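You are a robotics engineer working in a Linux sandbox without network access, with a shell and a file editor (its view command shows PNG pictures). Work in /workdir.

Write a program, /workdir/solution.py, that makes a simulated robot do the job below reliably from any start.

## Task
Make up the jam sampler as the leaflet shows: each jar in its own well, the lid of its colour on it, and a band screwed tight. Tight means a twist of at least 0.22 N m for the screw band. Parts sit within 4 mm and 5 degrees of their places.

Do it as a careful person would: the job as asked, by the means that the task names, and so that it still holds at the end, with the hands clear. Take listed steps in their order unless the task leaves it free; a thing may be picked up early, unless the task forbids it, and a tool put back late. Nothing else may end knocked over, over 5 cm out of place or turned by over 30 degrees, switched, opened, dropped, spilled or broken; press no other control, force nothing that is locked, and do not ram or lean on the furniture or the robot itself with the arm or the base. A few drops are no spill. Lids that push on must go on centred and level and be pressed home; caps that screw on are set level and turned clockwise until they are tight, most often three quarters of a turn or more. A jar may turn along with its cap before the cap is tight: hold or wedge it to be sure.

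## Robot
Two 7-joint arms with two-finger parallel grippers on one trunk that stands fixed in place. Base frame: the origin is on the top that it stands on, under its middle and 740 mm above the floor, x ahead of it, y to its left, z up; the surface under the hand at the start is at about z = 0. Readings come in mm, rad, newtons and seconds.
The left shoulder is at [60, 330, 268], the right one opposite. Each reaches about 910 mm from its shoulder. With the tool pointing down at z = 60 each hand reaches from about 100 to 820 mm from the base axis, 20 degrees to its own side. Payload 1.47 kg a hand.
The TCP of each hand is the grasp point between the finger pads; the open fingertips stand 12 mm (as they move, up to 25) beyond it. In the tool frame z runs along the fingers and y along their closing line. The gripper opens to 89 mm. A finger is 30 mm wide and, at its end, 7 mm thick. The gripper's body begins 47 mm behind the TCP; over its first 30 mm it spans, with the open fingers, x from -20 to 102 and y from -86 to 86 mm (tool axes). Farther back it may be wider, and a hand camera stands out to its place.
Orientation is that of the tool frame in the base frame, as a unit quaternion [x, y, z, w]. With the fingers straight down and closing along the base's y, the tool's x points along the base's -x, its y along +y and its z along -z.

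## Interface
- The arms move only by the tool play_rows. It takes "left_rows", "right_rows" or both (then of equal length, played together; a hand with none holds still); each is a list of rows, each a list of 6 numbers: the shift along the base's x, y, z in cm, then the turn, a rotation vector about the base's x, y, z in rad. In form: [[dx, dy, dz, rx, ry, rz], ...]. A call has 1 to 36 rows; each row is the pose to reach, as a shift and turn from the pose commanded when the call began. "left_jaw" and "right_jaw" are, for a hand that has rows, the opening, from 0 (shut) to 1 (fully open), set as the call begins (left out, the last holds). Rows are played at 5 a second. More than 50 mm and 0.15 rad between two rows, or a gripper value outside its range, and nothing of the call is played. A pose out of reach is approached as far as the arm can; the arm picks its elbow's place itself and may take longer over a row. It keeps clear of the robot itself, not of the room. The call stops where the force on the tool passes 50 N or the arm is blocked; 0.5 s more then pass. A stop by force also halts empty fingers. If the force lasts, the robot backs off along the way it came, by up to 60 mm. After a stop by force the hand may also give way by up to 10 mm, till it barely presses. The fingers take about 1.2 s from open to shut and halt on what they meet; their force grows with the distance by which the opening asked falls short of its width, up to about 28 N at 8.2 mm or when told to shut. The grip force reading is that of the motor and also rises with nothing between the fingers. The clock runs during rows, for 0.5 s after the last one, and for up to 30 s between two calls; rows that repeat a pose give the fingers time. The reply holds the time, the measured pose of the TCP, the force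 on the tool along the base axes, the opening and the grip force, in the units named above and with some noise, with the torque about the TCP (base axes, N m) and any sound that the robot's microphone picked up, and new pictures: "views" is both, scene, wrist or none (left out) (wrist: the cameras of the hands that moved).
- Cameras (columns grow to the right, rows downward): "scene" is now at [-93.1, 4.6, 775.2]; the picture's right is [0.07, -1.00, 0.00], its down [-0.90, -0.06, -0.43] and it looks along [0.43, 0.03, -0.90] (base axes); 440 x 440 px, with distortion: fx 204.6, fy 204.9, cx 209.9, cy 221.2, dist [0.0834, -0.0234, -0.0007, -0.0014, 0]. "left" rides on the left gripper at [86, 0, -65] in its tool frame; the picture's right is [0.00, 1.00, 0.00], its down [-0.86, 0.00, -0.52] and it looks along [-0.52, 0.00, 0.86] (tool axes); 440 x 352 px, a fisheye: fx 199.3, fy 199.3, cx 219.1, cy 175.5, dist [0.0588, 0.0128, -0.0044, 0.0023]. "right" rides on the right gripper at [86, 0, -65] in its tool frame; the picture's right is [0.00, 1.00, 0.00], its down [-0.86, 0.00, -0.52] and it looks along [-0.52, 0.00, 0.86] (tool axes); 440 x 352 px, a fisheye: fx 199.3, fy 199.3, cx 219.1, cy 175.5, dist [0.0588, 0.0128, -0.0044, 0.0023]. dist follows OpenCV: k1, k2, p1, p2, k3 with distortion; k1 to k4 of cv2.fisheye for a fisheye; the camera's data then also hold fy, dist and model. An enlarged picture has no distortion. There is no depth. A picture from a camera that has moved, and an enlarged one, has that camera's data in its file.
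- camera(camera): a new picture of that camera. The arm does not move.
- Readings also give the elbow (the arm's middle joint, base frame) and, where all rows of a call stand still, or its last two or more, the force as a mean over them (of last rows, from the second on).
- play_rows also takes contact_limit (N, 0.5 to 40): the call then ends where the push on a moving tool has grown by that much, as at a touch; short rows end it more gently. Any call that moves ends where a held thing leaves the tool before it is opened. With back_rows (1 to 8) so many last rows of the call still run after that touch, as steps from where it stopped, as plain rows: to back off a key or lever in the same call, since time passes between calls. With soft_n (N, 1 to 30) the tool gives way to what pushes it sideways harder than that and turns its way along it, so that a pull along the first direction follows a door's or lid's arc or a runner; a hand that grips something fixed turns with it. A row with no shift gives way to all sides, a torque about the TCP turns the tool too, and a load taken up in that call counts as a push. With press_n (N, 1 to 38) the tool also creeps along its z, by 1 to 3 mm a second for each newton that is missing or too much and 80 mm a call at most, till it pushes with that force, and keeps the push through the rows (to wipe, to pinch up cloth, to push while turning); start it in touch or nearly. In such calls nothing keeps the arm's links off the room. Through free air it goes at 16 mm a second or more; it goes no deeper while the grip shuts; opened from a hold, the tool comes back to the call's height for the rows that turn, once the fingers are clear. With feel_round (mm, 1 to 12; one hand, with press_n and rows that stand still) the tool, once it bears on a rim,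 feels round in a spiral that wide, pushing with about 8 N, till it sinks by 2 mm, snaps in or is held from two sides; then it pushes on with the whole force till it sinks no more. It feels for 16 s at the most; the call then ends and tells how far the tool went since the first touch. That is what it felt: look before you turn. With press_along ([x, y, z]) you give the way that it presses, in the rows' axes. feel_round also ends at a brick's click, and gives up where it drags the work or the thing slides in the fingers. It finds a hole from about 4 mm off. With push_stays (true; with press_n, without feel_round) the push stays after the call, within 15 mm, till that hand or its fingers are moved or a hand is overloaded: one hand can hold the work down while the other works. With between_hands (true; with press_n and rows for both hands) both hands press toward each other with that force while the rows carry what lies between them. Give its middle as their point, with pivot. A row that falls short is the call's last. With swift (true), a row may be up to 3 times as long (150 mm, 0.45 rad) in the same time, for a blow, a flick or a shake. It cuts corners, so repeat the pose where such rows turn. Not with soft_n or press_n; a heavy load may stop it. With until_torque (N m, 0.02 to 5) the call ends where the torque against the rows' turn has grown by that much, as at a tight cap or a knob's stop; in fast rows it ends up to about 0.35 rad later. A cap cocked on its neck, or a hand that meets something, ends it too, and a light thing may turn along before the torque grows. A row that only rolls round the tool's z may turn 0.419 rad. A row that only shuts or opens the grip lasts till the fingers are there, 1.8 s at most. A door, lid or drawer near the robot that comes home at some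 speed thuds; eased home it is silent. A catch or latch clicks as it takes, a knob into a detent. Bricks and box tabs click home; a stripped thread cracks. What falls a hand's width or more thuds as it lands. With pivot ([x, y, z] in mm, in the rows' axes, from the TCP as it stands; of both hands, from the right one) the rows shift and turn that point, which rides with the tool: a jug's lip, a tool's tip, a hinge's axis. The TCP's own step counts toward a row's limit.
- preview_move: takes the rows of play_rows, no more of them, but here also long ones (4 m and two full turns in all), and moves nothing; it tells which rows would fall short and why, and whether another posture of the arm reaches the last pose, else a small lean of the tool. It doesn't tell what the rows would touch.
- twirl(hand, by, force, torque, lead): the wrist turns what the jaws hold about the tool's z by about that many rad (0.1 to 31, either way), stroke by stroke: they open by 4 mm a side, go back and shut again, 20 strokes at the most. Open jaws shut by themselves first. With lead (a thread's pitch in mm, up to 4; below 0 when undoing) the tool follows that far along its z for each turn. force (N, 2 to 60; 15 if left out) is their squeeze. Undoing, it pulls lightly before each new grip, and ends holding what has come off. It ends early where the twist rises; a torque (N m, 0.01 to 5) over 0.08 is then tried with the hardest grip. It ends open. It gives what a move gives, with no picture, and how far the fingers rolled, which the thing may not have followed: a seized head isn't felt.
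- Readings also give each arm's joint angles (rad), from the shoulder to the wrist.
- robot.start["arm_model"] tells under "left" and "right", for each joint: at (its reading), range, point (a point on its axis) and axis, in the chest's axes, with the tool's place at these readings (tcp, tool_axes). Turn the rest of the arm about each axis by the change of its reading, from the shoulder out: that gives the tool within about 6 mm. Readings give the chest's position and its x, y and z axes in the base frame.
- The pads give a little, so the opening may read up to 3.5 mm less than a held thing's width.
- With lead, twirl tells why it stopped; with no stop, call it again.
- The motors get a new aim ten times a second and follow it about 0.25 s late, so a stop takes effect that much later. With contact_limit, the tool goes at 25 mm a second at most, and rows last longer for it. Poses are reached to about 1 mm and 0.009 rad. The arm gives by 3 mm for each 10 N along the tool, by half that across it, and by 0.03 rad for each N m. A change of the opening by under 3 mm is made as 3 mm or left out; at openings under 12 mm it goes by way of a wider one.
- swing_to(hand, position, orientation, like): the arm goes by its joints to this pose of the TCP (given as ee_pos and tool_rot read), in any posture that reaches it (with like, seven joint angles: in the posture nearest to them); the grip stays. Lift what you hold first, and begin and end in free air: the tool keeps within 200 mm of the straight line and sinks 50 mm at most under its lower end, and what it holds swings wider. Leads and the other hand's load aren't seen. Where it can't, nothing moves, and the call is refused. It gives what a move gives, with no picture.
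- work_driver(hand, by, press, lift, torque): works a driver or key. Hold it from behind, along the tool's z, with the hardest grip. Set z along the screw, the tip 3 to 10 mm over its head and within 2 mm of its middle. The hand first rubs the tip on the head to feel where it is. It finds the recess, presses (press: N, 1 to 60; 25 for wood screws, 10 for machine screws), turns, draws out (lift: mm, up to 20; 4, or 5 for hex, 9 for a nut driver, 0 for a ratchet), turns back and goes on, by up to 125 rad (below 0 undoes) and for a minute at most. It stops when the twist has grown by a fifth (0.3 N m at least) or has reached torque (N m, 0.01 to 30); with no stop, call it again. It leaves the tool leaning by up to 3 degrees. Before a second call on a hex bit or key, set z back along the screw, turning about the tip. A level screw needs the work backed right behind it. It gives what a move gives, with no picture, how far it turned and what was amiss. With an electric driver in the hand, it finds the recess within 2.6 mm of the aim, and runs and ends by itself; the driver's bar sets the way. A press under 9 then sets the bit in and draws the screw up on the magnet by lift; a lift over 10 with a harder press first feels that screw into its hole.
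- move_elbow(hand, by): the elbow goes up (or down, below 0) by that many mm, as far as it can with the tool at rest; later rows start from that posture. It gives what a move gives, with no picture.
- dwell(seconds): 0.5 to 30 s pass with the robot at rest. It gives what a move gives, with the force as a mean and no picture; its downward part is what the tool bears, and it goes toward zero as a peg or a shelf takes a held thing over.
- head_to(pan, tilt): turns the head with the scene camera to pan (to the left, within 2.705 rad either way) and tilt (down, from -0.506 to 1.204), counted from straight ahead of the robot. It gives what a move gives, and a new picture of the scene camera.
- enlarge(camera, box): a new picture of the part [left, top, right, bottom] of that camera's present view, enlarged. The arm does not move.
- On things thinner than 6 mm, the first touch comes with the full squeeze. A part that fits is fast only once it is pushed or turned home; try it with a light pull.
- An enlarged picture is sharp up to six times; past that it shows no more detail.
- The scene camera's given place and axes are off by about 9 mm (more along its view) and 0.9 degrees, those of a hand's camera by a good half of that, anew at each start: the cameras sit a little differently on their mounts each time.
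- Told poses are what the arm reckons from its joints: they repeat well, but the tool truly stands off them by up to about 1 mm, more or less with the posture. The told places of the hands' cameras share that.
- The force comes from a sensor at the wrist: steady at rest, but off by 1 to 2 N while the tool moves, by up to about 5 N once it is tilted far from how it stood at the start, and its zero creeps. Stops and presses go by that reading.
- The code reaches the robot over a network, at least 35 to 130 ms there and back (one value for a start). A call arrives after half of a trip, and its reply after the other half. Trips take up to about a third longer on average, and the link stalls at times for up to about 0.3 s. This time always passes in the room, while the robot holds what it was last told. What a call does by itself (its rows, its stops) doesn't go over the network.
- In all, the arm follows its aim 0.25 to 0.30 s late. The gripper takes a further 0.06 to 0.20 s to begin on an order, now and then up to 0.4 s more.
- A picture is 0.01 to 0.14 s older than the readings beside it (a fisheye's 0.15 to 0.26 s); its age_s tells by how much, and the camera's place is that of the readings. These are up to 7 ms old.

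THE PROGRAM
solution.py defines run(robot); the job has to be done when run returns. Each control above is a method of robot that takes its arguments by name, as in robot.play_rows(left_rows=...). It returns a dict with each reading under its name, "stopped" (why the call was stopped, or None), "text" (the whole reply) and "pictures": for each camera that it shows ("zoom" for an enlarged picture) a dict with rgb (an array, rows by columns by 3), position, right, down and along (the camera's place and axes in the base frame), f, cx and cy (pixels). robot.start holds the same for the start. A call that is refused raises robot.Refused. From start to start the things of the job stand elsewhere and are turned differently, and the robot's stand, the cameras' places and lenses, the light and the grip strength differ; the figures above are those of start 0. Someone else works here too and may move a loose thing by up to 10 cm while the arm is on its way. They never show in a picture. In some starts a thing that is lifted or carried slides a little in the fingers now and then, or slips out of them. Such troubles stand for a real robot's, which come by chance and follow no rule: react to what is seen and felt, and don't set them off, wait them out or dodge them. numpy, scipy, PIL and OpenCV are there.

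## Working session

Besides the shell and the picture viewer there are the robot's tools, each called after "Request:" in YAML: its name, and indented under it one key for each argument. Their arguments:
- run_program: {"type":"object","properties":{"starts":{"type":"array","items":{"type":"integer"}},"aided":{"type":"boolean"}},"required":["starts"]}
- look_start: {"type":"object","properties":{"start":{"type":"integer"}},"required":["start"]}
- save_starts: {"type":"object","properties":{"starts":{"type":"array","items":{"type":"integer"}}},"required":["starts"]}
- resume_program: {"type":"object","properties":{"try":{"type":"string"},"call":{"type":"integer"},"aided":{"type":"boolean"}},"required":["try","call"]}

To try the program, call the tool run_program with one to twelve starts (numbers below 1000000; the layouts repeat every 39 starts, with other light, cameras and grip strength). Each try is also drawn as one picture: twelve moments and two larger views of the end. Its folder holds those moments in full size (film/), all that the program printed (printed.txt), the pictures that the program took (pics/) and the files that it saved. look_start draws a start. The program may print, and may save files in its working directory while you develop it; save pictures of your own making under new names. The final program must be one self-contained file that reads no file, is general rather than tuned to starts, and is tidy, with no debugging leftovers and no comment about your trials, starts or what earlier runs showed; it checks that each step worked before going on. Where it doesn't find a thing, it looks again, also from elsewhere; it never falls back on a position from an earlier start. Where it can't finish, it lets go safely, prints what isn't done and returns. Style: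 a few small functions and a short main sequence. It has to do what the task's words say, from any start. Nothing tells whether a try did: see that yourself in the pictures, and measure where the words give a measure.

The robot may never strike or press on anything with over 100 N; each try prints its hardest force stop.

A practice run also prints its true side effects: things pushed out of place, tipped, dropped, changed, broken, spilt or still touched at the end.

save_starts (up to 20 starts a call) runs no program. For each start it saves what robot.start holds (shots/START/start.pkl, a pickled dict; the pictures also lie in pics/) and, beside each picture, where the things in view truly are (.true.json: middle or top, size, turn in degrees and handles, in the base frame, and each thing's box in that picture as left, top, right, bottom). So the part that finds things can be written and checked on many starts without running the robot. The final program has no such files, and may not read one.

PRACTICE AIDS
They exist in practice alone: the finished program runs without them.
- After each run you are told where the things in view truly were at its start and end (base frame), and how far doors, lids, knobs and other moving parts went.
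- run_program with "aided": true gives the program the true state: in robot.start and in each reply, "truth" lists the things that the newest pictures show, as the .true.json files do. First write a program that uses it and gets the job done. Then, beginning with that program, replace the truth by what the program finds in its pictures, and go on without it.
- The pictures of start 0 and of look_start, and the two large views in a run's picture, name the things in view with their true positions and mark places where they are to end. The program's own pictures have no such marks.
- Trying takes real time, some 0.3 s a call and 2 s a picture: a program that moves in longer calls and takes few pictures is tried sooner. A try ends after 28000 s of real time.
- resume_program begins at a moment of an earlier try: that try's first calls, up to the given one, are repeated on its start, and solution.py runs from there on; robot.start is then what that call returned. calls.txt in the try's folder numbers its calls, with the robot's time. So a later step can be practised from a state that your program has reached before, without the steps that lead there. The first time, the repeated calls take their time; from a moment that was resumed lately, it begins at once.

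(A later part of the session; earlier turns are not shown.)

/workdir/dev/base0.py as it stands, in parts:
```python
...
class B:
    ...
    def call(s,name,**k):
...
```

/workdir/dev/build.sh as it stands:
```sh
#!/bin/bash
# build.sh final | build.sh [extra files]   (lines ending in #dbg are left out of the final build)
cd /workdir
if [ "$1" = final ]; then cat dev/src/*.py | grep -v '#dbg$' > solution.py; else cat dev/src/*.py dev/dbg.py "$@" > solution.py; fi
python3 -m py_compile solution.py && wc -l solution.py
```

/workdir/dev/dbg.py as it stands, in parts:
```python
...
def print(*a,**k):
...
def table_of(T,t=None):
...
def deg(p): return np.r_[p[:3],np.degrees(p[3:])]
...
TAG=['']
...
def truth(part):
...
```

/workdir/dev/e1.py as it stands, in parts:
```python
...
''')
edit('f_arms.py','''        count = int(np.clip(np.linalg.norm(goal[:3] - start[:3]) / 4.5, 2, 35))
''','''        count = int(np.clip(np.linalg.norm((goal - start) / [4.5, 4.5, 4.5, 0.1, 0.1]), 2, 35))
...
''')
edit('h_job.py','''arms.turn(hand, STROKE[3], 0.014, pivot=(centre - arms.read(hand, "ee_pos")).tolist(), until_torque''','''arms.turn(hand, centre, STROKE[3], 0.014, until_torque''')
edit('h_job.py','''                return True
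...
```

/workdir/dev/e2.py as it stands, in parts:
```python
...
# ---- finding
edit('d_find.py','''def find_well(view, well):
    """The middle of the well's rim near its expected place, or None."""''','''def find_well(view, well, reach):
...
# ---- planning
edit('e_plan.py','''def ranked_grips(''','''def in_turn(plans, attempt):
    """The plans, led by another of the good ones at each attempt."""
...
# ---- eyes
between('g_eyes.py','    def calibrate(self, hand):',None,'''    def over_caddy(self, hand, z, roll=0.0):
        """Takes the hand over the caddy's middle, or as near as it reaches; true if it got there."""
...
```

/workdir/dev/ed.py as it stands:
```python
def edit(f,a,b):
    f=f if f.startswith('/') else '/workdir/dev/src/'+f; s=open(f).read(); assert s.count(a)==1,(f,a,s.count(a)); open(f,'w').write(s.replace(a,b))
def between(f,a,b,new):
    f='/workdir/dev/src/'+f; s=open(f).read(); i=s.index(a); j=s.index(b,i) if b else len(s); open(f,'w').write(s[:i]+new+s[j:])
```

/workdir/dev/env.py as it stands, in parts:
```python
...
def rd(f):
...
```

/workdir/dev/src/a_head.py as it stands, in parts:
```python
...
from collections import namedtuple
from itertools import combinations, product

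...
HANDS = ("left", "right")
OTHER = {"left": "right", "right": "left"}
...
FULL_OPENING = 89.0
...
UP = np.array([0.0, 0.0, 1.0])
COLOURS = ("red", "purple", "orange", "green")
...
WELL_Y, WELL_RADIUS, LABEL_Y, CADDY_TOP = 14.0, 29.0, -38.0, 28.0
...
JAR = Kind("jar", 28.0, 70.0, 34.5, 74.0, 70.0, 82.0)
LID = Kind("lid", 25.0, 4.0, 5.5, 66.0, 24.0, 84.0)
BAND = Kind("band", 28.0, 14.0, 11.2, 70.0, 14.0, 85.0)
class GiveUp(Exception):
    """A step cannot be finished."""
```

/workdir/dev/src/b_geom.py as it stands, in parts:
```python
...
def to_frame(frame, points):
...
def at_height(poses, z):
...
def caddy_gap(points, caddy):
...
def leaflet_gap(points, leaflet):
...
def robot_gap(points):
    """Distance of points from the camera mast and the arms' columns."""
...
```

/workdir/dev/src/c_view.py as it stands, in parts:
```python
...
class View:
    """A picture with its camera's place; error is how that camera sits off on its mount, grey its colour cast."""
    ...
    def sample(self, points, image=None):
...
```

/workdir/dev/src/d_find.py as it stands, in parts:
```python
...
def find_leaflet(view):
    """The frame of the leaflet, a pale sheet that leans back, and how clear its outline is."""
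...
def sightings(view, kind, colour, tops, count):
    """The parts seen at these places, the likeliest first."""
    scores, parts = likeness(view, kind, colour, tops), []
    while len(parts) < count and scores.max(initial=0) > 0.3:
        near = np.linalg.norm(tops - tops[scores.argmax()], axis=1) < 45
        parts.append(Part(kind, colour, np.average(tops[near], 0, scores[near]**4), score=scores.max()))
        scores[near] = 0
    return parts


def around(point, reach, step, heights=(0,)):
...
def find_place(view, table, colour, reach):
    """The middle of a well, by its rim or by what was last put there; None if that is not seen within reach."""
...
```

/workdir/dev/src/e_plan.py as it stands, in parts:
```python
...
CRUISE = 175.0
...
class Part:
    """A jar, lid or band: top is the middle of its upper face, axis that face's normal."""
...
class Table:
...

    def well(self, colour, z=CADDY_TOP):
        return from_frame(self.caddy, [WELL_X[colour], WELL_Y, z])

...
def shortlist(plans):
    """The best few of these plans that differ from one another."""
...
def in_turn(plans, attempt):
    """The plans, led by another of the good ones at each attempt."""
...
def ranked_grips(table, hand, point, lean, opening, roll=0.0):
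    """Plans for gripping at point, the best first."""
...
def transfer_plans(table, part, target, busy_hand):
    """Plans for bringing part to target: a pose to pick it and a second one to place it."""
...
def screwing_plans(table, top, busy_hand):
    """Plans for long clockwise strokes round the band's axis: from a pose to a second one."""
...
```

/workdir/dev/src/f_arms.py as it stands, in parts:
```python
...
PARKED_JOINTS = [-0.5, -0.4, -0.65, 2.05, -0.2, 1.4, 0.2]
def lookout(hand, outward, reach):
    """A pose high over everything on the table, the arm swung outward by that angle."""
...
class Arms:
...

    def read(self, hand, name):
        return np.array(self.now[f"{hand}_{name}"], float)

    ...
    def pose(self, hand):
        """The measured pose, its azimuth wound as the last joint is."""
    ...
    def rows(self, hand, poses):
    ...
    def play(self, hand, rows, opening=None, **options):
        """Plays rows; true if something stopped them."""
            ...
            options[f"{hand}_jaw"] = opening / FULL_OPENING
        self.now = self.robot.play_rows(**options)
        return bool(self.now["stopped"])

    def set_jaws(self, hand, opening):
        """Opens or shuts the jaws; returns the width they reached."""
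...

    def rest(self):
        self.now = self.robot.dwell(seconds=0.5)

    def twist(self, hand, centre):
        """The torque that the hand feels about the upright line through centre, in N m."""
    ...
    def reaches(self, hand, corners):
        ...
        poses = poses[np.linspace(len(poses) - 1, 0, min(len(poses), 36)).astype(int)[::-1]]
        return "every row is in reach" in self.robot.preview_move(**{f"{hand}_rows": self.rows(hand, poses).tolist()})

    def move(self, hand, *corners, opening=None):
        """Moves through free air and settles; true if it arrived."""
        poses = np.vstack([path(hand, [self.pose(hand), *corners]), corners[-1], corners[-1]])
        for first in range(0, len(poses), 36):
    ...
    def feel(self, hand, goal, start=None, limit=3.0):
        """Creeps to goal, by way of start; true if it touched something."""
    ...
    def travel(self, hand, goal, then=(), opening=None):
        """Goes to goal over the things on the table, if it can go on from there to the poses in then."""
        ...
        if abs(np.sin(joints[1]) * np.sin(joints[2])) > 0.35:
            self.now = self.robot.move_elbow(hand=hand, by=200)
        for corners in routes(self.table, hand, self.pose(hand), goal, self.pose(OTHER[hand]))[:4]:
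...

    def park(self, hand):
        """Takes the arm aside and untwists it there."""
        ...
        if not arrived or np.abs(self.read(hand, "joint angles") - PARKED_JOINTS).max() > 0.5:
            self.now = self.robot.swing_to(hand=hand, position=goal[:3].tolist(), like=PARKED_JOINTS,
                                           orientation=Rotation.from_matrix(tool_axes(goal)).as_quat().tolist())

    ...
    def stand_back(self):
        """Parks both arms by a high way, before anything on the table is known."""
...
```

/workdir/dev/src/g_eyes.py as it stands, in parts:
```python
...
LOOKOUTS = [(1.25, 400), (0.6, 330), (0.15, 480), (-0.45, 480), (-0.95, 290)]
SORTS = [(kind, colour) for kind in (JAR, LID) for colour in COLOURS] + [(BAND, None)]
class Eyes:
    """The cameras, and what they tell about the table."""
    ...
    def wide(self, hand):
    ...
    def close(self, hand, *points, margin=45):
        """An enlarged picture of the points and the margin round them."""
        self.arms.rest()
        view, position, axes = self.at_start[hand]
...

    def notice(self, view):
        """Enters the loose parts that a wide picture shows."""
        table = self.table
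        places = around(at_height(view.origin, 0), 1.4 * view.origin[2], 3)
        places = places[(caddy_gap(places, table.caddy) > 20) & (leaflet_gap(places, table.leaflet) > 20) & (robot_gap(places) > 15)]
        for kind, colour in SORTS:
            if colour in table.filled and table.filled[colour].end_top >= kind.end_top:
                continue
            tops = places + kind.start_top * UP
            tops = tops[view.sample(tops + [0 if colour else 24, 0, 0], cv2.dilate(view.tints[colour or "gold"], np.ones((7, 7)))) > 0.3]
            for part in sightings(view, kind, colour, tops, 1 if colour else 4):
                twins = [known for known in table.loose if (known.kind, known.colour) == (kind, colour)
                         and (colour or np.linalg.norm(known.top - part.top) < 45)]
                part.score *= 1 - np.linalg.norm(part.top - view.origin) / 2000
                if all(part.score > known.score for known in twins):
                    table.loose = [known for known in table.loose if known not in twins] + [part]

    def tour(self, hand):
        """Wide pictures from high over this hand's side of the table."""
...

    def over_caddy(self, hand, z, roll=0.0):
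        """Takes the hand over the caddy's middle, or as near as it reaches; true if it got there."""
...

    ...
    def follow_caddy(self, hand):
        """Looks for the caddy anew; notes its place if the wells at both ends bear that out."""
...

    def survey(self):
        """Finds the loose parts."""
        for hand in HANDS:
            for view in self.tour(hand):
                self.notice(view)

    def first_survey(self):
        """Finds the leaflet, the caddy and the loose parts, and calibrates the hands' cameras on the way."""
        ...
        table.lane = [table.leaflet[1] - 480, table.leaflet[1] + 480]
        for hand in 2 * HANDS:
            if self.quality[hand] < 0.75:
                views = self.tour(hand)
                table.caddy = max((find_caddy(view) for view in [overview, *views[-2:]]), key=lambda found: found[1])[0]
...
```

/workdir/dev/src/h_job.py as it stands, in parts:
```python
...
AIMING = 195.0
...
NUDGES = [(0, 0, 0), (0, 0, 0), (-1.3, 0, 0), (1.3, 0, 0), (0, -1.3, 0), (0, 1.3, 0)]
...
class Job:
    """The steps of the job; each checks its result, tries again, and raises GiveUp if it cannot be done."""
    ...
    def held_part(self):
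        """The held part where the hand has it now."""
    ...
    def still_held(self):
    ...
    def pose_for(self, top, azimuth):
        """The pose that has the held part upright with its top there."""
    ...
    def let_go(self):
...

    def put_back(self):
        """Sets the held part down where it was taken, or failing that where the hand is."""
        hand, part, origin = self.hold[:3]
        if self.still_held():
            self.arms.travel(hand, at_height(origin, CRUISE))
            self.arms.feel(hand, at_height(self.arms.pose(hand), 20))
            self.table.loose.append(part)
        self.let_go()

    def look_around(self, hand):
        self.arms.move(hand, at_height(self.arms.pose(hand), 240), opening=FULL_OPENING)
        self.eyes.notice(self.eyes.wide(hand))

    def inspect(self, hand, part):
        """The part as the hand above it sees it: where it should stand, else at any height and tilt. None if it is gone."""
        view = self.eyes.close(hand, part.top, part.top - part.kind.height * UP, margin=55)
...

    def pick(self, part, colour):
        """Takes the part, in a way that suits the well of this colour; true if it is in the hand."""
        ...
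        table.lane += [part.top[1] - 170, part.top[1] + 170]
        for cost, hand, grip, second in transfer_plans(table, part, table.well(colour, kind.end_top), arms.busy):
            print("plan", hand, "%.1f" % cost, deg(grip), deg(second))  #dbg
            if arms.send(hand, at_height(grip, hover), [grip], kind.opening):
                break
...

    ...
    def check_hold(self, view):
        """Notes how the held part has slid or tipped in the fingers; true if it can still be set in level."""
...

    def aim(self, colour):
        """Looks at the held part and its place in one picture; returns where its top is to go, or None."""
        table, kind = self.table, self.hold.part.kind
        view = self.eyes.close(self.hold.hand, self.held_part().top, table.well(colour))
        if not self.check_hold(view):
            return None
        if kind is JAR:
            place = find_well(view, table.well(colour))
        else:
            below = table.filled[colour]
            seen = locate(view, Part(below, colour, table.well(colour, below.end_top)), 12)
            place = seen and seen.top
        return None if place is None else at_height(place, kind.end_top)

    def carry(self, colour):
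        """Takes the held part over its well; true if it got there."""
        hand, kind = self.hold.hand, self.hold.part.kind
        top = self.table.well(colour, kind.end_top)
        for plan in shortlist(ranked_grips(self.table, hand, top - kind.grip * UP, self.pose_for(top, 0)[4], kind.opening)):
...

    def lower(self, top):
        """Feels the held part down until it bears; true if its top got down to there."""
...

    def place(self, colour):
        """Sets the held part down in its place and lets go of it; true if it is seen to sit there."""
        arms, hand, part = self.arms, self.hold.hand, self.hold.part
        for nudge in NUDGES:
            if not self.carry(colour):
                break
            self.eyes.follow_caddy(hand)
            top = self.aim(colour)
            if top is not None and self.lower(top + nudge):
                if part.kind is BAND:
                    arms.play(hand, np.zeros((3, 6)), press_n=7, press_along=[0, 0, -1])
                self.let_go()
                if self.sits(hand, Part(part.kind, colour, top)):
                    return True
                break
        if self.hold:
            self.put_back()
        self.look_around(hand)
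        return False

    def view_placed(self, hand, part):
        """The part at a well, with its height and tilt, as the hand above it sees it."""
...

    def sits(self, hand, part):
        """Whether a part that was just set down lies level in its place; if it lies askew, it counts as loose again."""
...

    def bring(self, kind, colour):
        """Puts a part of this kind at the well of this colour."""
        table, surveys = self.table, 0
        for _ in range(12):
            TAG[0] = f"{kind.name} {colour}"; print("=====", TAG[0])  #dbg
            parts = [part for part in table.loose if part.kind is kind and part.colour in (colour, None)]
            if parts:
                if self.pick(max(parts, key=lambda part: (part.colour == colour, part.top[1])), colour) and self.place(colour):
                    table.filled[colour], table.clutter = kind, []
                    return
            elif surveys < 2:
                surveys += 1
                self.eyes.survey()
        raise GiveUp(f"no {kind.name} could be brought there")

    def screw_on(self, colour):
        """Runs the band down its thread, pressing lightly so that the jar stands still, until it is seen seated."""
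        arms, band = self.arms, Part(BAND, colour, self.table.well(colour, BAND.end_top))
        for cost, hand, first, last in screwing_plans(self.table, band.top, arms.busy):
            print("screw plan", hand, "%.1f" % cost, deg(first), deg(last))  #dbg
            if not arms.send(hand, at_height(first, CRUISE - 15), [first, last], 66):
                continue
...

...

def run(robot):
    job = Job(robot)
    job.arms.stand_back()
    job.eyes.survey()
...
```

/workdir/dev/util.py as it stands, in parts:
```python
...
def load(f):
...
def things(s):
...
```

```bash
cd /workdir/dev; cat > e3.py <<'E'
from ed import *
edit('g_eyes.py','''        places = places[(caddy_gap(places, table.caddy) > 20) & (leaflet_gap(places, table.leaflet) > 20) & (robot_gap(places) > 15)]
''','''        places = places[(leaflet_gap(places, table.leaflet) > 15) & (robot_gap(places) > 15)]
        places[caddy_gap(places, table.caddy) < 0, 2] = CADDY_TOP
''')
between('h_job.py','    def put_back(self):','    def inspect(self','''    def put_back(self):
        """Sets the held part down where it was taken, or failing that where the hand is."""
        hand, part, origin = self.hold[:3]
        if self.still_held():
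            self.arms.travel(hand, at_height(origin, CRUISE))
        if self.still_held():
            self.arms.feel(hand, at_height(self.arms.pose(hand), 20))
            self.table.loose.append(part)
        self.let_go()

    def look_around(self, hand):
        self.arms.move(hand, at_height(self.arms.pose(hand), 240), opening=FULL_OPENING)
        self.eyes.notice(self.eyes.wide(hand))

''')
edit('h_job.py','''    def pick(self, part, colour):''','''    def pick(self, part, colour, attempt):''')
edit('h_job.py','''        for cost, hand, grip, second in transfer_plans(table, part, table.well(colour, kind.end_top), arms.busy):
            print("plan", hand, "%.1f" % cost, deg(grip), deg(second))  #dbg
''','''        for _, hand, grip, _ in in_turn(transfer_plans(table, part, table.well(colour, kind.end_top), arms.busy), attempt):
            print("plan", hand, deg(grip))  #dbg
''')
between('h_job.py','    def aim(self, colour):','    def lower(self','''    def aim(self, colour):
        """Looks at the held part and its place in one picture; returns where its top is to go, or None."""
        view = self.eyes.close(self.hold.hand, self.held_part().top, self.table.well(colour))
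        place = find_place(view, self.table, colour, 12) if self.check_hold(view) else None
        return None if place is None else at_height(place, self.hold.part.kind.end_top)

    def carry(self, colour, attempt):
        """Takes the held part over its well; true if it got there."""
        hand, kind = self.hold.hand, self.hold.part.kind
        top = self.table.well(colour, kind.end_top)
        plans = shortlist(ranked_grips(self.table, hand, top - kind.grip * UP, self.pose_for(top, 0)[4], kind.opening))
        for plan in in_turn(plans, attempt):
            goal = self.pose_for(top, plan.pose[3])
            if self.arms.travel(hand, at_height(goal, AIMING), [goal]) or not self.still_held():
                return self.still_held()
        return False

''')
between('h_job.py','    def place(self, colour):','    def view_placed(self','''    def place(self, colour):
        """Sets the held part down in its place and lets go of it; true if it is seen to sit there."""
        arms, hand, part = self.arms, self.hold.hand, self.hold.part
        for attempt, nudge in enumerate(NUDGES):
            top = self.aim(colour) if self.carry(colour, attempt) else None
            if top is not None and self.lower(top + nudge):
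                if part.kind is BAND:
                    arms.play(hand, np.zeros((3, 6)), press_n=7, press_along=[0, 0, -1])
                self.let_go()
                if self.sits(hand, Part(part.kind, colour, top)):
                    return True
            if not self.hold or not self.still_held() or (top is None and attempt):
                break
        if self.hold:
            self.put_back()
        self.look_around(hand)
        self.eyes.follow_caddy(hand)
        return False

''')
between('h_job.py','    def bring(self, kind, colour):','    def screw_on(self','''    def bring(self, kind, colour):
        """Puts a part of this kind at the well of this colour; bands are taken in the order in which the wells lie."""
        table, surveys = self.table, 0
        for attempt in range(10):
            TAG[0] = f"{kind.name} {colour}"; print("=====", TAG[0])  #dbg
            parts = [part for part in table.loose if part.kind is kind and part.colour in (colour, None)]
            if parts:
                part = min(parts, key=lambda part: (part.colour is None, part.top[1] * np.sin(table.caddy[2])))
                if self.pick(part, colour, attempt) and self.place(colour):
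                    table.filled[colour], table.clutter = kind, []
                    return
            elif surveys < 2:
                surveys += 1
                self.eyes.survey()
        raise GiveUp(f"the {kind.name} could not be brought to its place")

''')
edit('h_job.py','''        for cost, hand, first, last in screwing_plans(self.table, band.top, arms.busy):
            print("screw plan", hand, "%.1f" % cost, deg(first), deg(last))  #dbg
''','''        for _, hand, first, last in screwing_plans(self.table, band.top, arms.busy):
            print("screw plan", hand, deg(first), deg(last))  #dbg
''')
between('h_job.py','''

def run(robot):''',None,'''
    def clear_away(self):
        """Sets down what is held, opens the hands and takes them aside."""
        with suppress(GiveUp):
            if self.hold:
                self.put_back()
        for hand in sorted(HANDS, key=lambda hand: self.arms.pose(hand)[2]):
            with suppress(GiveUp):
                self.arms.set_jaws(hand, BAND.opening)
                self.arms.park(hand)


def steps_of(job):
    """The leaflet's steps in their order: a description and an action each."""
    steps = [(f"{colour} jar in its well", partial(job.bring, JAR, colour)) for colour in COLOURS]
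    steps += [(f"lid on the {colour} jar", partial(job.bring, LID, colour)) for colour in COLOURS]
    for colour in COLOURS:
        steps += [(f"band on the {colour} jar", partial(job.bring, BAND, colour)),
                  (f"band of the {colour} jar screwed down", partial(job.screw_on, colour))]
    return steps + [(f"band of the {colour} jar tight", partial(job.tighten, colour)) for colour in COLOURS]


def run(robot):
    job = Job(robot)
    steps = steps_of(job)
    try:
        job.arms.stand_back()
        job.eyes.first_survey()
        for part in job.table.loose: print("loose", part.kind.name, part.colour, part.top, "%.2f" % part.score, truth(part))  #dbg
        while steps:
            steps[0][1]()
            print("Done:", steps.pop(0)[0])
    except GiveUp as problem:
        print(f"Stopped: {problem}. Not done:", "; ".join(description for description, _ in steps))
    job.clear_away()
''')
edit('a_head.py','''from itertools import''','''from contextlib import suppress
from functools import partial
from itertools import''')
# refused calls count as stops
edit('f_arms.py','''    def read(self, hand, name):''','''    def call(self, control, **arguments):
        """Uses one of the robot's controls and keeps its readings; true if it was stopped or refused."""
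        try:
            self.now = getattr(self.robot, control)(**arguments)
        except self.robot.Refused:
            return True
        return bool(self.now["stopped"])

    def read(self, hand, name):''')
edit('f_arms.py','''        self.now = self.robot.play_rows(**options)
        return bool(self.now["stopped"])
''','''        return self.call("play_rows", **options)
''')
edit('f_arms.py','''    def rest(self):
        self.now = self.robot.dwell(seconds=0.5)

''','')
edit('g_eyes.py','self.arms.rest()','self.arms.call("dwell", seconds=0.5)')
edit('f_arms.py','self.now = self.robot.move_elbow(hand=hand, by=200)','self.call("move_elbow", hand=hand, by=200)')
edit('f_arms.py','''self.now = self.robot.swing_to(hand=hand, position=goal[:3].tolist(), like=PARKED_JOINTS,
                                           orientation''','''self.call("swing_to", hand=hand, position=goal[:3].tolist(), like=PARKED_JOINTS,
                      orientation''')
edit('f_arms.py','''        return "every row is in reach" in self.robot.preview_move(**{f"{hand}_rows": self.rows(hand, poses).tolist()})
''','''        try:
            return "every row is in reach" in self.robot.preview_move(**{f"{hand}_rows": self.rows(hand, poses).tolist()})
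        except self.robot.Refused:
            return False
''')
E
python3 e3.py; cd ..; dev/build.sh; cat > dev/t3.py <<'E'
exec(open('/workdir/dev/env.py').read())
import os
for d in sys.argv[1:]:
    L=rd(d); s=int(d.split('start')[1]); t=table_of(things(s))
    cal={p['cam']:p['cal'] for p in L if p.get('cal') is not None}
    if t.leaflet is None: t.leaflet=find_leaflet(View([p for p in L if p['cam']=='scene'][0]))[0]
    e=Eyes.__new__(Eyes); e.table=t; tags=set()
    for p in L:
        if p.get('model')!='fisheye' or (p['tag'] and p['tag'] in tags): continue
        tags.add(p['tag']); t.loose=[]
        T=table_of(p['truth']).loose; t.filled={}
        for k in (JAR,LID,BAND):
            for c in COLOURS:
                if any(q.kind is k and np.linalg.norm(q.top-t.well(c,k.end_top))<8 for q in T): t.filled[c]=k
        e.notice(View(p,*cal[p['cam']]))
        for q in t.loose:
            if not any(r.kind is q.kind and r.colour==q.colour and np.linalg.norm((r.top-q.top)[:2])<25 for r in T):
                print(d,p['n'],p['tag'],'FALSE',q.kind.name,q.colour,q.top,'%.2f'%q.score,to_frame(t.caddy,q.top))
E
python3 dev/t3.py 023_start0 023_start6 023_start7 023_start24 021_start10 021_start2
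```

```text
1212 solution.py
023_start0 11  FALSE jar orange [343.5  79.6  98. ] 0.31 [-9.6 20.5 98. ]
023_start0 66 jar red FALSE jar red [159.3 292.6  70. ] 0.33 [-222.6 -163.7   70. ]
023_start0 66 jar red FALSE jar orange [351.4 -19.4  98. ] 0.28 [89.4 28.4 98. ]
023_start0 66 jar red FALSE lid orange [446.2 112.3  24. ] 0.37 [-42.3 123.2  24. ]
023_start0 85 jar purple FALSE lid orange [452.1 134.9  24. ] 0.39 [-64.9 129.1  24. ]
023_start0 104 jar orange FALSE lid orange [299.9 133.2  52. ] 0.30 [-63.2 -23.1  52. ]
023_start0 123 jar green FALSE jar green [330.5   6.1  98. ] 0.33 [63.9  7.5 98. ]
023_start0 144 lid red FALSE lid red [294.8 100.9  49.9] 0.32 [-30.9 -28.2  49.9]
023_start6 34  FALSE jar orange [ 184.1 -253.5   98. ] 0.30 [-165.2  -22.1   98. ]
023_start6 36  FALSE jar green [323.3 113.4  70. ] 0.26 [220.4 -95.5  70. ]
023_start7 11  FALSE jar orange [312.4 237.4  98. ] 0.26 [52.  44.8 98. ]
023_start7 31  FALSE jar red [ 556.8 -510.3   70. ] 0.28 [811.5 249.7  70. ]
023_start7 31  FALSE jar green [ 546.5 -676.9   70. ] 0.29 [977.3 230.6  70. ]
023_start7 33  FALSE jar red [ 613.7 -468.7   70. ] 0.31 [772.9 308.6  70. ]
023_start7 37  FALSE jar orange [312.  292.1  98. ] 0.27 [-2.6 47.2 98. ]
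023_start7 67 jar red FALSE jar orange [315.3 152.5  98. ] 0.32 [137.   43.1  98. ]
023_start7 105 jar orange FALSE jar orange [214.9 268.4  76.7] 0.28 [ 15.9 -51.   76.7]
023_start7 105 jar orange FALSE lid orange [188.8 469.9  24. ] 0.30 [-186.7  -66.5   24. ]
023_start7 124 jar green FALSE jar green [269.7 256.2  98. ] 0.34 [31.   3.1 98. ]
023_start7 143 lid red FALSE lid red [162.4 338.3  24. ] 0.26 [-56.6 -99.8  24. ]
023_start7 187 lid orange FALSE lid orange [160.6 294.   24. ] 0.28 [ -12.5 -103.9   24. ]
023_start24 34  FALSE jar orange [ 290.2 -134.    98. ] 0.25 [94.1 36.9 98. ]
023_start24 36  FALSE jar red [362.6 112.7  98. ] 0.32 [-162.7   25.    98. ]
023_start24 104 jar orange FALSE jar orange [283.1 -10.7  98. ] 0.40 [-20.1 -10.   98. ]
023_start24 123 jar green FALSE jar green [ 232.5 -124.1   98. ] 0.46 [103.6 -20.9  98. ]
021_start10 8  FALSE jar purple [365.8 168.8  70. ] 0.24 [-149.4 -303.8   70. ]
021_start10 8  FALSE lid orange [240.6 963.9  24. ] 0.26 [ -108.  -1107.7    24. ]
021_start10 12  FALSE jar orange [ 177.7 -141.7   98. ] 0.34 [ 70.2 -14.7  98. ]
021_start10 34  FALSE jar orange [ 141.  -212.8   98. ] 0.23 [114.1  52.2  98. ]
021_start10 34  FALSE jar green [ 357.5 -114.8   98. ] 0.38 [-111.4  -22.7   98. ]
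021_start10 38  FALSE jar orange [ 176.9 -163.2   98. ] 0.57 [73.2  6.6 98. ]Traceback (most recent call last):
  File "/workdir/dev/t3.py", line 15, in <module>
    e.notice(View(p,*cal[p['cam']]))
                     ~~~^^^^^^^^^^
KeyError: 'left'
```

```bash
cd /workdir; cat > dev/t4.py <<'E'
exec(open('/workdir/dev/env.py').read())
R=[]
for s in range(39):
    t=table_of(things(s))
    if t.leaflet is None: t.leaflet=find_leaflet(View(load(f'/workdir/shots/{s}/pics/000_scene.png')))[0]
    R+=[(s,p.kind.name,p.top[0],p.top[1],p.top[1]-t.leaflet[1]) for p in t.loose]
    if len(t.loose)!=12: print(s,len(t.loose),end='; ')
R.sort(key=lambda r:r[4])
print([(r[0],r[1],int(r[2]),int(r[3]),int(r[4])) for r in R[:8]+R[-8:]])
R=[r for r in R if r[2]>400]
print([(r[0],r[1],int(r[2]),int(r[3]),int(r[4])) for r in R[:5]+R[-5:]])
E
python3 dev/t4.py
```

```text
[(24, 'band', 526, -444, -535), (24, 'lid', 259, -400, -491), (15, 'lid', 250, -543, -450), (24, 'lid', 182, -358, -449), (26, 'lid', 361, -339, -446), (38, 'lid', 211, -362, -441), (38, 'lid', 299, -359, -438), (1, 'lid', 319, -474, -436), (32, 'jar', 378, 283, 481), (31, 'band', 433, 567, 489), (12, 'jar', 184, 397, 490), (19, 'jar', 234, 375, 498), (12, 'band', 381, 407, 500), (27, 'jar', 326, 294, 503), (10, 'jar', 371, 249, 531), (3, 'band', 271, 353, 565)]
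[(24, 'band', 526, -444, -535), (33, 'band', 424, -527, -409), (1, 'band', 432, -438, -400), (36, 'band', 610, -498, -400), (21, 'band', 566, -439, -386), (30, 'jar', 438, 502, 418), (22, 'jar', 406, 350, 431), (2, 'jar', 584, 282, 459), (27, 'jar', 496, 266, 475), (31, 'band', 433, 567, 489)]
```

```bash
cd /workdir/dev; cat > e4.py <<'E'
from ed import *
between('g_eyes.py','    def notice(self, view):','    def tour(self','''    def notice(self, view):
        """Enters the loose parts that a wide picture shows on the table, and lids or bands that fell on the caddy."""
        table = self.table
        places = around(at_height(view.origin, 0), 1.4 * view.origin[2], 3)
        places = places[(leaflet_gap(places, table.leaflet) > 15) & (robot_gap(places) > 15)
                        & (np.abs(places[:, 1] - table.leaflet[1]) < 650)]
        margin = caddy_gap(places, table.caddy)
        places[margin < 0, 2] = CADDY_TOP
        for kind, colour in SORTS:
            if colour not in table.filled or table.filled[colour].end_top < kind.end_top:
                tops = (places[margin > 20] if kind is JAR else places) + kind.start_top * UP
                tinted = cv2.dilate(view.tints[colour or "gold"], np.ones((7, 7)))
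                tops = tops[view.sample(tops + [0 if colour else 24, 0, 0], tinted) > 0.3]
                for part in sightings(view, kind, colour, tops, 1 if colour else 4):
                    table.enter(part)

''')
edit('d_find.py','''        parts.append(Part(kind, colour, np.average(tops[near], 0, scores[near]**4), score=scores.max()))
''','''        top = np.average(tops[near], 0, scores[near]**4)
        parts.append(Part(kind, colour, top, score=scores.max() * (1 - np.linalg.norm(top - view.origin) / 2000)))
''')
edit('e_plan.py','''    def well(self, colour''','''    def enter(self, part):
        """Notes a sighting, unless a better one of the same part is known."""
        twins = [known for known in self.loose if (known.kind, known.colour) == (part.kind, part.colour)
                 and (part.colour or np.linalg.norm(known.top - part.top) < 45)]
        if all(part.score > known.score for known in twins):
            self.loose = [known for known in self.loose if known not in twins] + [part]

    def well(self, colour''')
between('h_job.py','    def bring(self, kind, colour):','    def screw_on(self','''    def next_part(self, kind, colour):
        """The loose part for this well, or None; bands are taken in the order in which the wells lie."""
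        parts = [part for part in self.table.loose if part.kind is kind and part.colour in (colour, None)]
        return min(parts, key=lambda part: (part.colour is None, part.top[1] * np.sin(self.table.caddy[2])), default=None)

    def bring(self, kind, colour):
        """Puts a part of this kind at the well of this colour."""
        for attempt in range(8):
            TAG[0] = f"{kind.name} {colour}"; print("=====", TAG[0])  #dbg
            if attempt == 4 or not self.next_part(kind, colour):
                self.eyes.survey(attempt)
            part = self.next_part(kind, colour)
            if part and self.pick(part, colour, attempt) and self.place(colour):
                self.table.filled[colour], self.table.clutter = kind, []
                return
        raise GiveUp(f"the {kind.name} could not be brought to its place")

''')
between('g_eyes.py','    def tour(self, hand):','    def over_caddy(self','''    def tour(self, hand, attempt=0):
        """Wide pictures from high over this hand's side of the table, from other places at each attempt."""
        self.arms.park(OTHER[hand])
        self.arms.park(hand)
        poses = [lookout(hand, outward + 0.15 * np.sin(2 * attempt), reach + 35 * (attempt % 3)) for outward, reach in LOOKOUTS]
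        return [self.wide(hand) for pose in poses if self.arms.move(hand, pose, opening=FULL_OPENING)]

''')
edit('g_eyes.py','''    def survey(self):
        """Finds the loose parts."""
        for hand in HANDS:
            for view in self.tour(hand):''','''    def survey(self, attempt):
        """Looks for the loose parts all over the table."""
        for hand in HANDS:
            for view in self.tour(hand, attempt):''')
edit('g_eyes.py','''        for hand in 2 * HANDS:
            if self.quality[hand] < 0.75:
                views = self.tour(hand)''','''        for attempt, hand in product(range(2), HANDS):
            if self.quality[hand] < 0.75:
                views = self.tour(hand, attempt)''')
E
python3 e4.py; cd ..; dev/build.sh
```

```text
1220 solution.py
```

Request:
run_program:
  starts: [0,6,7,24,10,33]
  aided: true

```text
start 0: the program ran to its end; ended at 408 s after 249 calls; force stops 0; side effects: none; picture: runs/024_start0/film.png
truly, at the start (base frame, mm): jam caddy middle [323.0, 70.0, 14.0], turned -90.0 degrees; strawberry jam jar middle [190.0, 74.0, 35.0], turned -139.0 degrees; red flat lid middle [337.0, -301.0, 22.0], turned 177.0 degrees; grape jam jar middle [545.0, 327.0, 35.0], turned 86.0 degrees; purple flat lid middle [253.0, -209.0, 22.0], turned 177.0 degrees; peach jam jar middle [443.0, 117.0, 35.0], turned -64.0 degrees; orange flat lid middle [341.0, -214.0, 22.0], turned 177.0 degrees; mint jam jar middle [145.0, 180.0, 35.0], turned 72.0 degrees; green flat lid middle [249.0, -297.0, 22.0], turned 177.0 degrees; screw band middle [425.0, 25.0, 7.0], turned -177.0 degrees; screw band middle [66.0, -187.0, 7.0], turned 38.0 degrees; screw band middle [33.0, 172.0, 7.0], turned -26.0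 degrees; screw band middle [223.0, 313.0, 7.0], turned -120.0 degrees; sampler leaflet middle [631.0, 49.0, 133.0], turned -97.0 degrees; lid rest middle [295.0, -255.0, 10.0], turned -93.0 degrees
truly, at the end (base frame, mm): jam caddy middle [324.0, 70.0, 14.0], turned -91.0 degrees; strawberry jam jar middle [198.0, 165.0, 28.0], turned 148.0 degrees; red flat lid middle [337.0, -301.0, 22.0], turned 177.0 degrees; grape jam jar middle [545.0, 327.0, 35.0], turned 86.0 degrees; purple flat lid middle [253.0, -209.0, 22.0], turned 177.0 degrees; peach jam jar middle [443.0, 117.0, 35.0], turned -64.0 degrees; orange flat lid middle [341.0, -214.0, 22.0], turned 177.0 degrees; mint jam jar middle [143.0, 181.0, 35.0], turned 70.0 degrees; green flat lid middle [249.0, -297.0, 22.0], turned 177.0 degrees; screw band middle [425.0, 25.0, 7.0], turned -177.0 degrees; screw band middle [66.0, -187.0, 7.0], turned 38.0 degrees; screw band middle [33.0, 172.0, 7.0], turned -26.0 degrees; screw band middle [223.0, 313.0, 7.0], turned -120.0 degrees; green and cream tile middle [250.0, -612.0, 10.0], turned -92.0 degrees; red and cream tile middle [330.0, -612.0, 10.0], turned 177.0 degrees; rotor vane middle [317.0, 890.0, 40.0], turned -90.0 degrees

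start 6: the program ran to its end; ended at 901 s after 491 calls; force stops 0; side effects: none; picture: runs/024_start6/film.png
truly, at the start (base frame, mm): jam caddy middle [191.0, -87.0, 14.0], turned 80.0 degrees; strawberry jam jar middle [168.0, 168.0, 35.0], turned -22.0 degrees; red flat lid middle [260.0, -515.0, 22.0], turned -163.0 degrees; grape jam jar middle [364.0, 272.0, 35.0], turned -82.0 degrees; purple flat lid middle [150.0, -457.0, 22.0], turned -163.0 degrees; peach jam jar middle [339.0, 36.0, 35.0], turned 34.0 degrees; orange flat lid middle [234.0, -431.0, 22.0], turned -163.0 degrees; mint jam jar middle [288.0, 168.0, 35.0], turned -121.0 degrees; green flat lid middle [176.0, -541.0, 22.0], turned -163.0 degrees; screw band middle [556.0, -441.0, 7.0], turned 29.0 degrees; screw band middle [400.0, -517.0, 7.0], turned 7.0 degrees; screw band middle [372.0, -110.0, 7.0], turned 170.0 degrees; screw band middle [438.0, -10.0, 7.0], turned -154.0 degrees; red and cream tile middle [250.0, -732.0, 10.0], turned -89.0 degrees; sampler leaflet middle [624.0, -160.0, 133.0], turned -91.0 degrees; blue and yellow tile middle [250.0, -652.0, 10.0], turned -92.0 degrees
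truly, at the end (base frame, mm): jam caddy middle [192.0, -86.0, 14.0], turned 80.0 degrees; strawberry jam jar middle [157.0, -210.0, 47.0], turned 20.0 degrees; red flat lid middle [156.0, -210.0, 82.0], turned -121.0 degrees; grape jam jar middle [172.0, -126.0, 47.0], turned -162.0 degrees; purple flat lid middle [172.0, -126.0, 82.0], turned -63.0 degrees; peach jam jar middle [187.0, -41.0, 47.0], turned -2.0 degrees; orange flat lid middle [187.0, -41.0, 82.0], turned -69.0 degrees; mint jam jar middle [202.0, 43.0, 47.0], turned -172.0 degrees; green flat lid middle [202.0, 43.0, 82.0], turned -64.0 degrees; screw band middle [172.0, -126.0, 78.0], turned 137.0 degrees; screw band middle [157.0, -210.0, 78.0], turned 34.0 degrees; screw band middle [187.0, -41.0, 78.0], turned -170.0 degrees; screw band middle [202.0, 43.0, 78.0], turned -158.0 degrees; rotor vane middle [317.0, 690.0, 40.0], turned -90.0 degrees; red and cream tile middle [250.0, -732.0, 10.0], turned -89.0 degrees; blue and yellow tile middle [250.0, -652.0, 10.0], turned -92.0 degrees

start 7: the program ran to its end; ended at 889 s after 486 calls; force stops 0; side effects: none; picture: runs/024_start7/film.png
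truly, at the start (base frame, mm): jam caddy middle [265.0, 287.0, 14.0], turned -87.0 degrees; strawberry jam jar middle [305.0, 673.0, 35.0], turned -142.0 degrees; red flat lid middle [366.0, -55.0, 22.0], turned 171.0 degrees; grape jam jar middle [501.0, 532.0, 35.0], turned -23.0 degrees; purple flat lid middle [294.0, 46.0, 22.0], turned 171.0 degrees; peach jam jar middle [268.0, 564.0, 35.0], turned 67.0 degrees; orange flat lid middle [381.0, 32.0, 22.0], turned 171.0 degrees; mint jam jar middle [398.0, 311.0, 35.0], turned -37.0 degrees; green flat lid middle [279.0, -41.0, 22.0], turned 171.0 degrees; screw band middle [435.0, -158.0, 7.0], turned -121.0 degrees; screw band middle [104.0, 90.0, 7.0], turned -7.0 degrees; screw band middle [114.0, 430.0, 7.0], turned -70.0 degrees; screw band middle [102.0, 668.0, 7.0], turned 173.0 degrees; lid rest middle [330.0, -5.0, 10.0], turned -99.0 degrees; sampler leaflet middle [587.0, 208.0, 133.0], turned -94.0 degrees; red and cream tile middle [280.0, -202.0, 10.0], turned -85.0 degrees
truly, at the end (base frame, mm): jam caddy middle [266.0, 287.0, 14.0], turned -87.0 degrees; strawberry jam jar middle [272.0, 417.0, 47.0], turned 153.0 degrees; red flat lid middle [271.0, 418.0, 82.0], turned -116.0 degrees; grape jam jar middle [278.0, 330.0, 47.0], turned -114.0 degrees; purple flat lid middle [278.0, 330.0, 82.0], turned -156.0 degrees; peach jam jar middle [283.0, 246.0, 47.0], turned -40.0 degrees; orange flat lid middle [283.0, 246.0, 82.0], turned -173.0 degrees; mint jam jar middle [286.0, 161.0, 47.0], turned -101.0 degrees; green flat lid middle [286.0, 160.0, 82.0], turned 168.0 degrees; screw band middle [286.0, 161.0, 78.0], turned -89.0 degrees; screw band middle [283.0, 246.0, 78.0], turned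 9.0 degrees; screw band middle [278.0, 330.0, 78.0], turned -84.0 degrees; screw band middle [272.0, 417.0, 78.0], turned 114.0 degrees

start 24: the program ran to its end; ended at 1090 s after 603 calls; force stops 0; side effects: none; picture: runs/024_start24/film.png
truly, at the start (base frame, mm): jam caddy middle [286.0, -33.0, 14.0], turned -109.0 degrees; strawberry jam jar middle [313.0, 232.0, 35.0], turned -15.0 degrees; red flat lid middle [259.0, -400.0, 22.0], turned 152.0 degrees; grape jam jar middle [316.0, 334.0, 35.0], turned 7.0 degrees; purple flat lid middle [224.0, -280.0, 22.0], turned 152.0 degrees; peach jam jar middle [200.0, 420.0, 35.0], turned 30.0 degrees; orange flat lid middle [301.0, -322.0, 22.0], turned 152.0 degrees; mint jam jar middle [417.0, 387.0, 35.0], turned -157.0 degrees; green flat lid middle [182.0, -358.0, 22.0], turned 152.0 degrees; screw band middle [561.0, -293.0, 7.0], turned 106.0 degrees; screw band middle [526.0, -444.0, 7.0], turned 56.0 degrees; screw band middle [107.0, 115.0, 7.0], turned -87.0 degrees; screw band middle [184.0, 222.0, 7.0], turned 129.0 degrees; sampler leaflet middle [573.0, 91.0, 133.0], turned -92.0 degrees; lid rest middle [241.0, -340.0, 10.0], turned -118.0 degrees
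truly, at the end (base frame, mm): jam caddy middle [287.0, -32.0, 14.0], turned -110.0 degrees; strawberry jam jar middle [345.0, 86.0, 47.0], turned -83.0 degrees; red flat lid middle [345.0, 86.0, 82.0], turned 162.0 degrees; grape jam jar middle [315.0, 4.0, 47.0], turned -68.0 degrees; purple flat lid middle [316.0, 5.0, 82.0], turned 171.0 degrees; peach jam jar middle [285.0, -76.0, 47.0], turned -86.0 degrees; orange flat lid middle [285.0, -76.0, 82.0], turned -165.0 degrees; mint jam jar middle [258.0, -158.0, 47.0], turned 110.0 degrees; green flat lid middle [258.0, -158.0, 82.0], turned -151.0 degrees; screw band middle [285.0, -76.0, 78.0], turned 143.0 degrees; screw band middle [258.0, -158.0, 78.0], turned 92.0 degrees; screw band middle [315.0, 4.0, 78.0], turned -96.0 degrees; screw band middle [345.0, 86.0, 78.0], turned 49.0 degrees; green and cream tile middle [200.0, -662.0, 10.0], turned -92.0 degrees; red and cream tile middle [280.0, -662.0, 10.0], turned 177.0 degrees; red and cream tile middle [200.0, -582.0, 10.0], turned -89.0 degrees

start 10: the program ran to its end; ended at 911 s after 533 calls; force stops 0; side effects: none; picture: runs/024_start10/film.png
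truly, at the start (base frame, mm): jam caddy middle [249.0, -149.0, 14.0], turned -174.0 degrees; strawberry jam jar middle [103.0, 5.0, 35.0], turned 39.0 degrees; red flat lid middle [403.0, -498.0, 22.0], turned -153.0 degrees; grape jam jar middle [362.0, 120.0, 35.0], turned 75.0 degrees; purple flat lid middle [284.0, -460.0, 22.0], turned -153.0 degrees; peach jam jar middle [371.0, 249.0, 35.0], turned 7.0 degrees; orange flat lid middle [362.0, -419.0, 22.0], turned -153.0 degrees; mint jam jar middle [342.0, -12.0, 35.0], turned -26.0 degrees; green flat lid middle [324.0, -538.0, 22.0], turned -153.0 degrees; screw band middle [207.0, -303.0, 7.0], turned -158.0 degrees; screw band middle [381.0, -290.0, 7.0], turned -56.0 degrees; screw band middle [208.0, -5.0, 7.0], turned 62.0 degrees; screw band middle [143.0, 120.0, 7.0], turned 96.0 degrees; lid rest middle [343.0, -479.0, 10.0], turned -63.0 degrees; red and cream tile middle [330.0, -652.0, 10.0], turned -85.0 degrees; blue and yellow tile middle [250.0, -652.0, 10.0], turned -92.0 degrees
truly, at the end (base frame, mm): jam caddy middle [250.0, -148.0, 14.0], turned -174.0 degrees; strawberry jam jar middle [380.0, -148.0, 47.0], turned 47.0 degrees; red flat lid middle [381.0, -148.0, 82.0], turned -106.0 degrees; grape jam jar middle [295.0, -157.0, 47.0], turned 72.0 degrees; purple flat lid middle [295.0, -157.0, 82.0], turned -95.0 degrees; peach jam jar middle [209.0, -166.0, 47.0], turned -35.0 degrees; orange flat lid middle [209.0, -165.0, 82.0], turned -111.0 degrees; mint jam jar middle [123.0, -175.0, 47.0], turned -37.0 degrees; green flat lid middle [123.0, -175.0, 82.0], turned -63.0 degrees; screw band middle [125.0, -168.0, 84.0], turned -98.0 degrees; screw band middle [209.0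, -166.0, 78.0], turned -47.0 degrees; screw band middle [295.0, -157.0, 78.0], turned 17.0 degrees; screw band middle [380.0, -148.0, 78.0], turned 51.0 degrees; rotor vane middle [317.0, 690.0, 40.0], turned -90.0 degrees; red and cream tile middle [250.0, -732.0, 10.0], turned -89.0 degrees; blue and yellow tile middle [250.0, -652.0, 10.0], turned -92.0 degrees

start 33: the program ran to its end; ended at 1089 s after 596 calls; force stops 0; side effects: none; picture: runs/024_start33/film.png
truly, at the start (base frame, mm): jam caddy middle [240.0, -99.0, 14.0], turned 171.0 degrees; strawberry jam jar middle [175.0, 38.0, 35.0], turned -108.0 degrees; red flat lid middle [396.0, -347.0, 22.0], turned 177.0 degrees; grape jam jar middle [500.0, 178.0, 35.0], turned -70.0 degrees; purple flat lid middle [313.0, -254.0, 22.0], turned 177.0 degrees; peach jam jar middle [444.0, 270.0, 35.0], turned -86.0 degrees; orange flat lid middle [401.0, -259.0, 22.0], turned 177.0 degrees; mint jam jar middle [403.0, 86.0, 35.0], turned -51.0 degrees; green flat lid middle [308.0, -342.0, 22.0], turned 177.0 degrees; screw band middle [219.0, -254.0, 7.0], turned 157.0 degrees; screw band middle [424.0, -527.0, 7.0], turned 179.0 degrees; screw band middle [36.0, 183.0, 7.0], turned -142.0 degrees; screw band middle [186.0, 328.0, 7.0], turned -157.0 degrees; sampler leaflet middle [588.0, -118.0, 133.0], turned -85.0 degrees; lid rest middle [355.0, -301.0, 10.0], turned -93.0 degrees
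truly, at the end (base frame, mm): jam caddy middle [242.0, -99.0, 14.0], turned 171.0 degrees; strawberry jam jar middle [368.0, -131.0, 47.0], turned 176.0 degrees; red flat lid middle [368.0, -132.0, 82.0], turned 167.0 degrees; grape jam jar middle [284.0, -119.0, 47.0], turned -25.0 degrees; purple flat lid middle [284.0, -119.0, 82.0], turned -178.0 degrees; peach jam jar middle [198.0, -108.0, 47.0], turned -136.0 degrees; orange flat lid middle [198.0, -108.0, 82.0], turned -179.0 degrees; mint jam jar middle [112.0, -94.0, 47.0], turned -82.0 degrees; green flat lid middle [113.0, -94.0, 82.0], turned -126.0 degrees; screw band middle [284.0, -119.0, 78.0], turned 151.0 degrees; screw band middle [368.0, -131.0, 78.0], turned -164.0 degrees; screw band middle [198.0, -108.0, 78.0], turned -61.0 degrees; screw band middle [112.0, -94.0, 78.0], turned 139.0 degrees; rotor vane middle [267.0, 740.0, 40.0], turned -90.0 degrees; red and cream tile middle [200.0, -682.0, 10.0], turned -89.0 degrees; green and cream tile middle [200.0, -762.0, 10.0], turned -92.0 degrees
```

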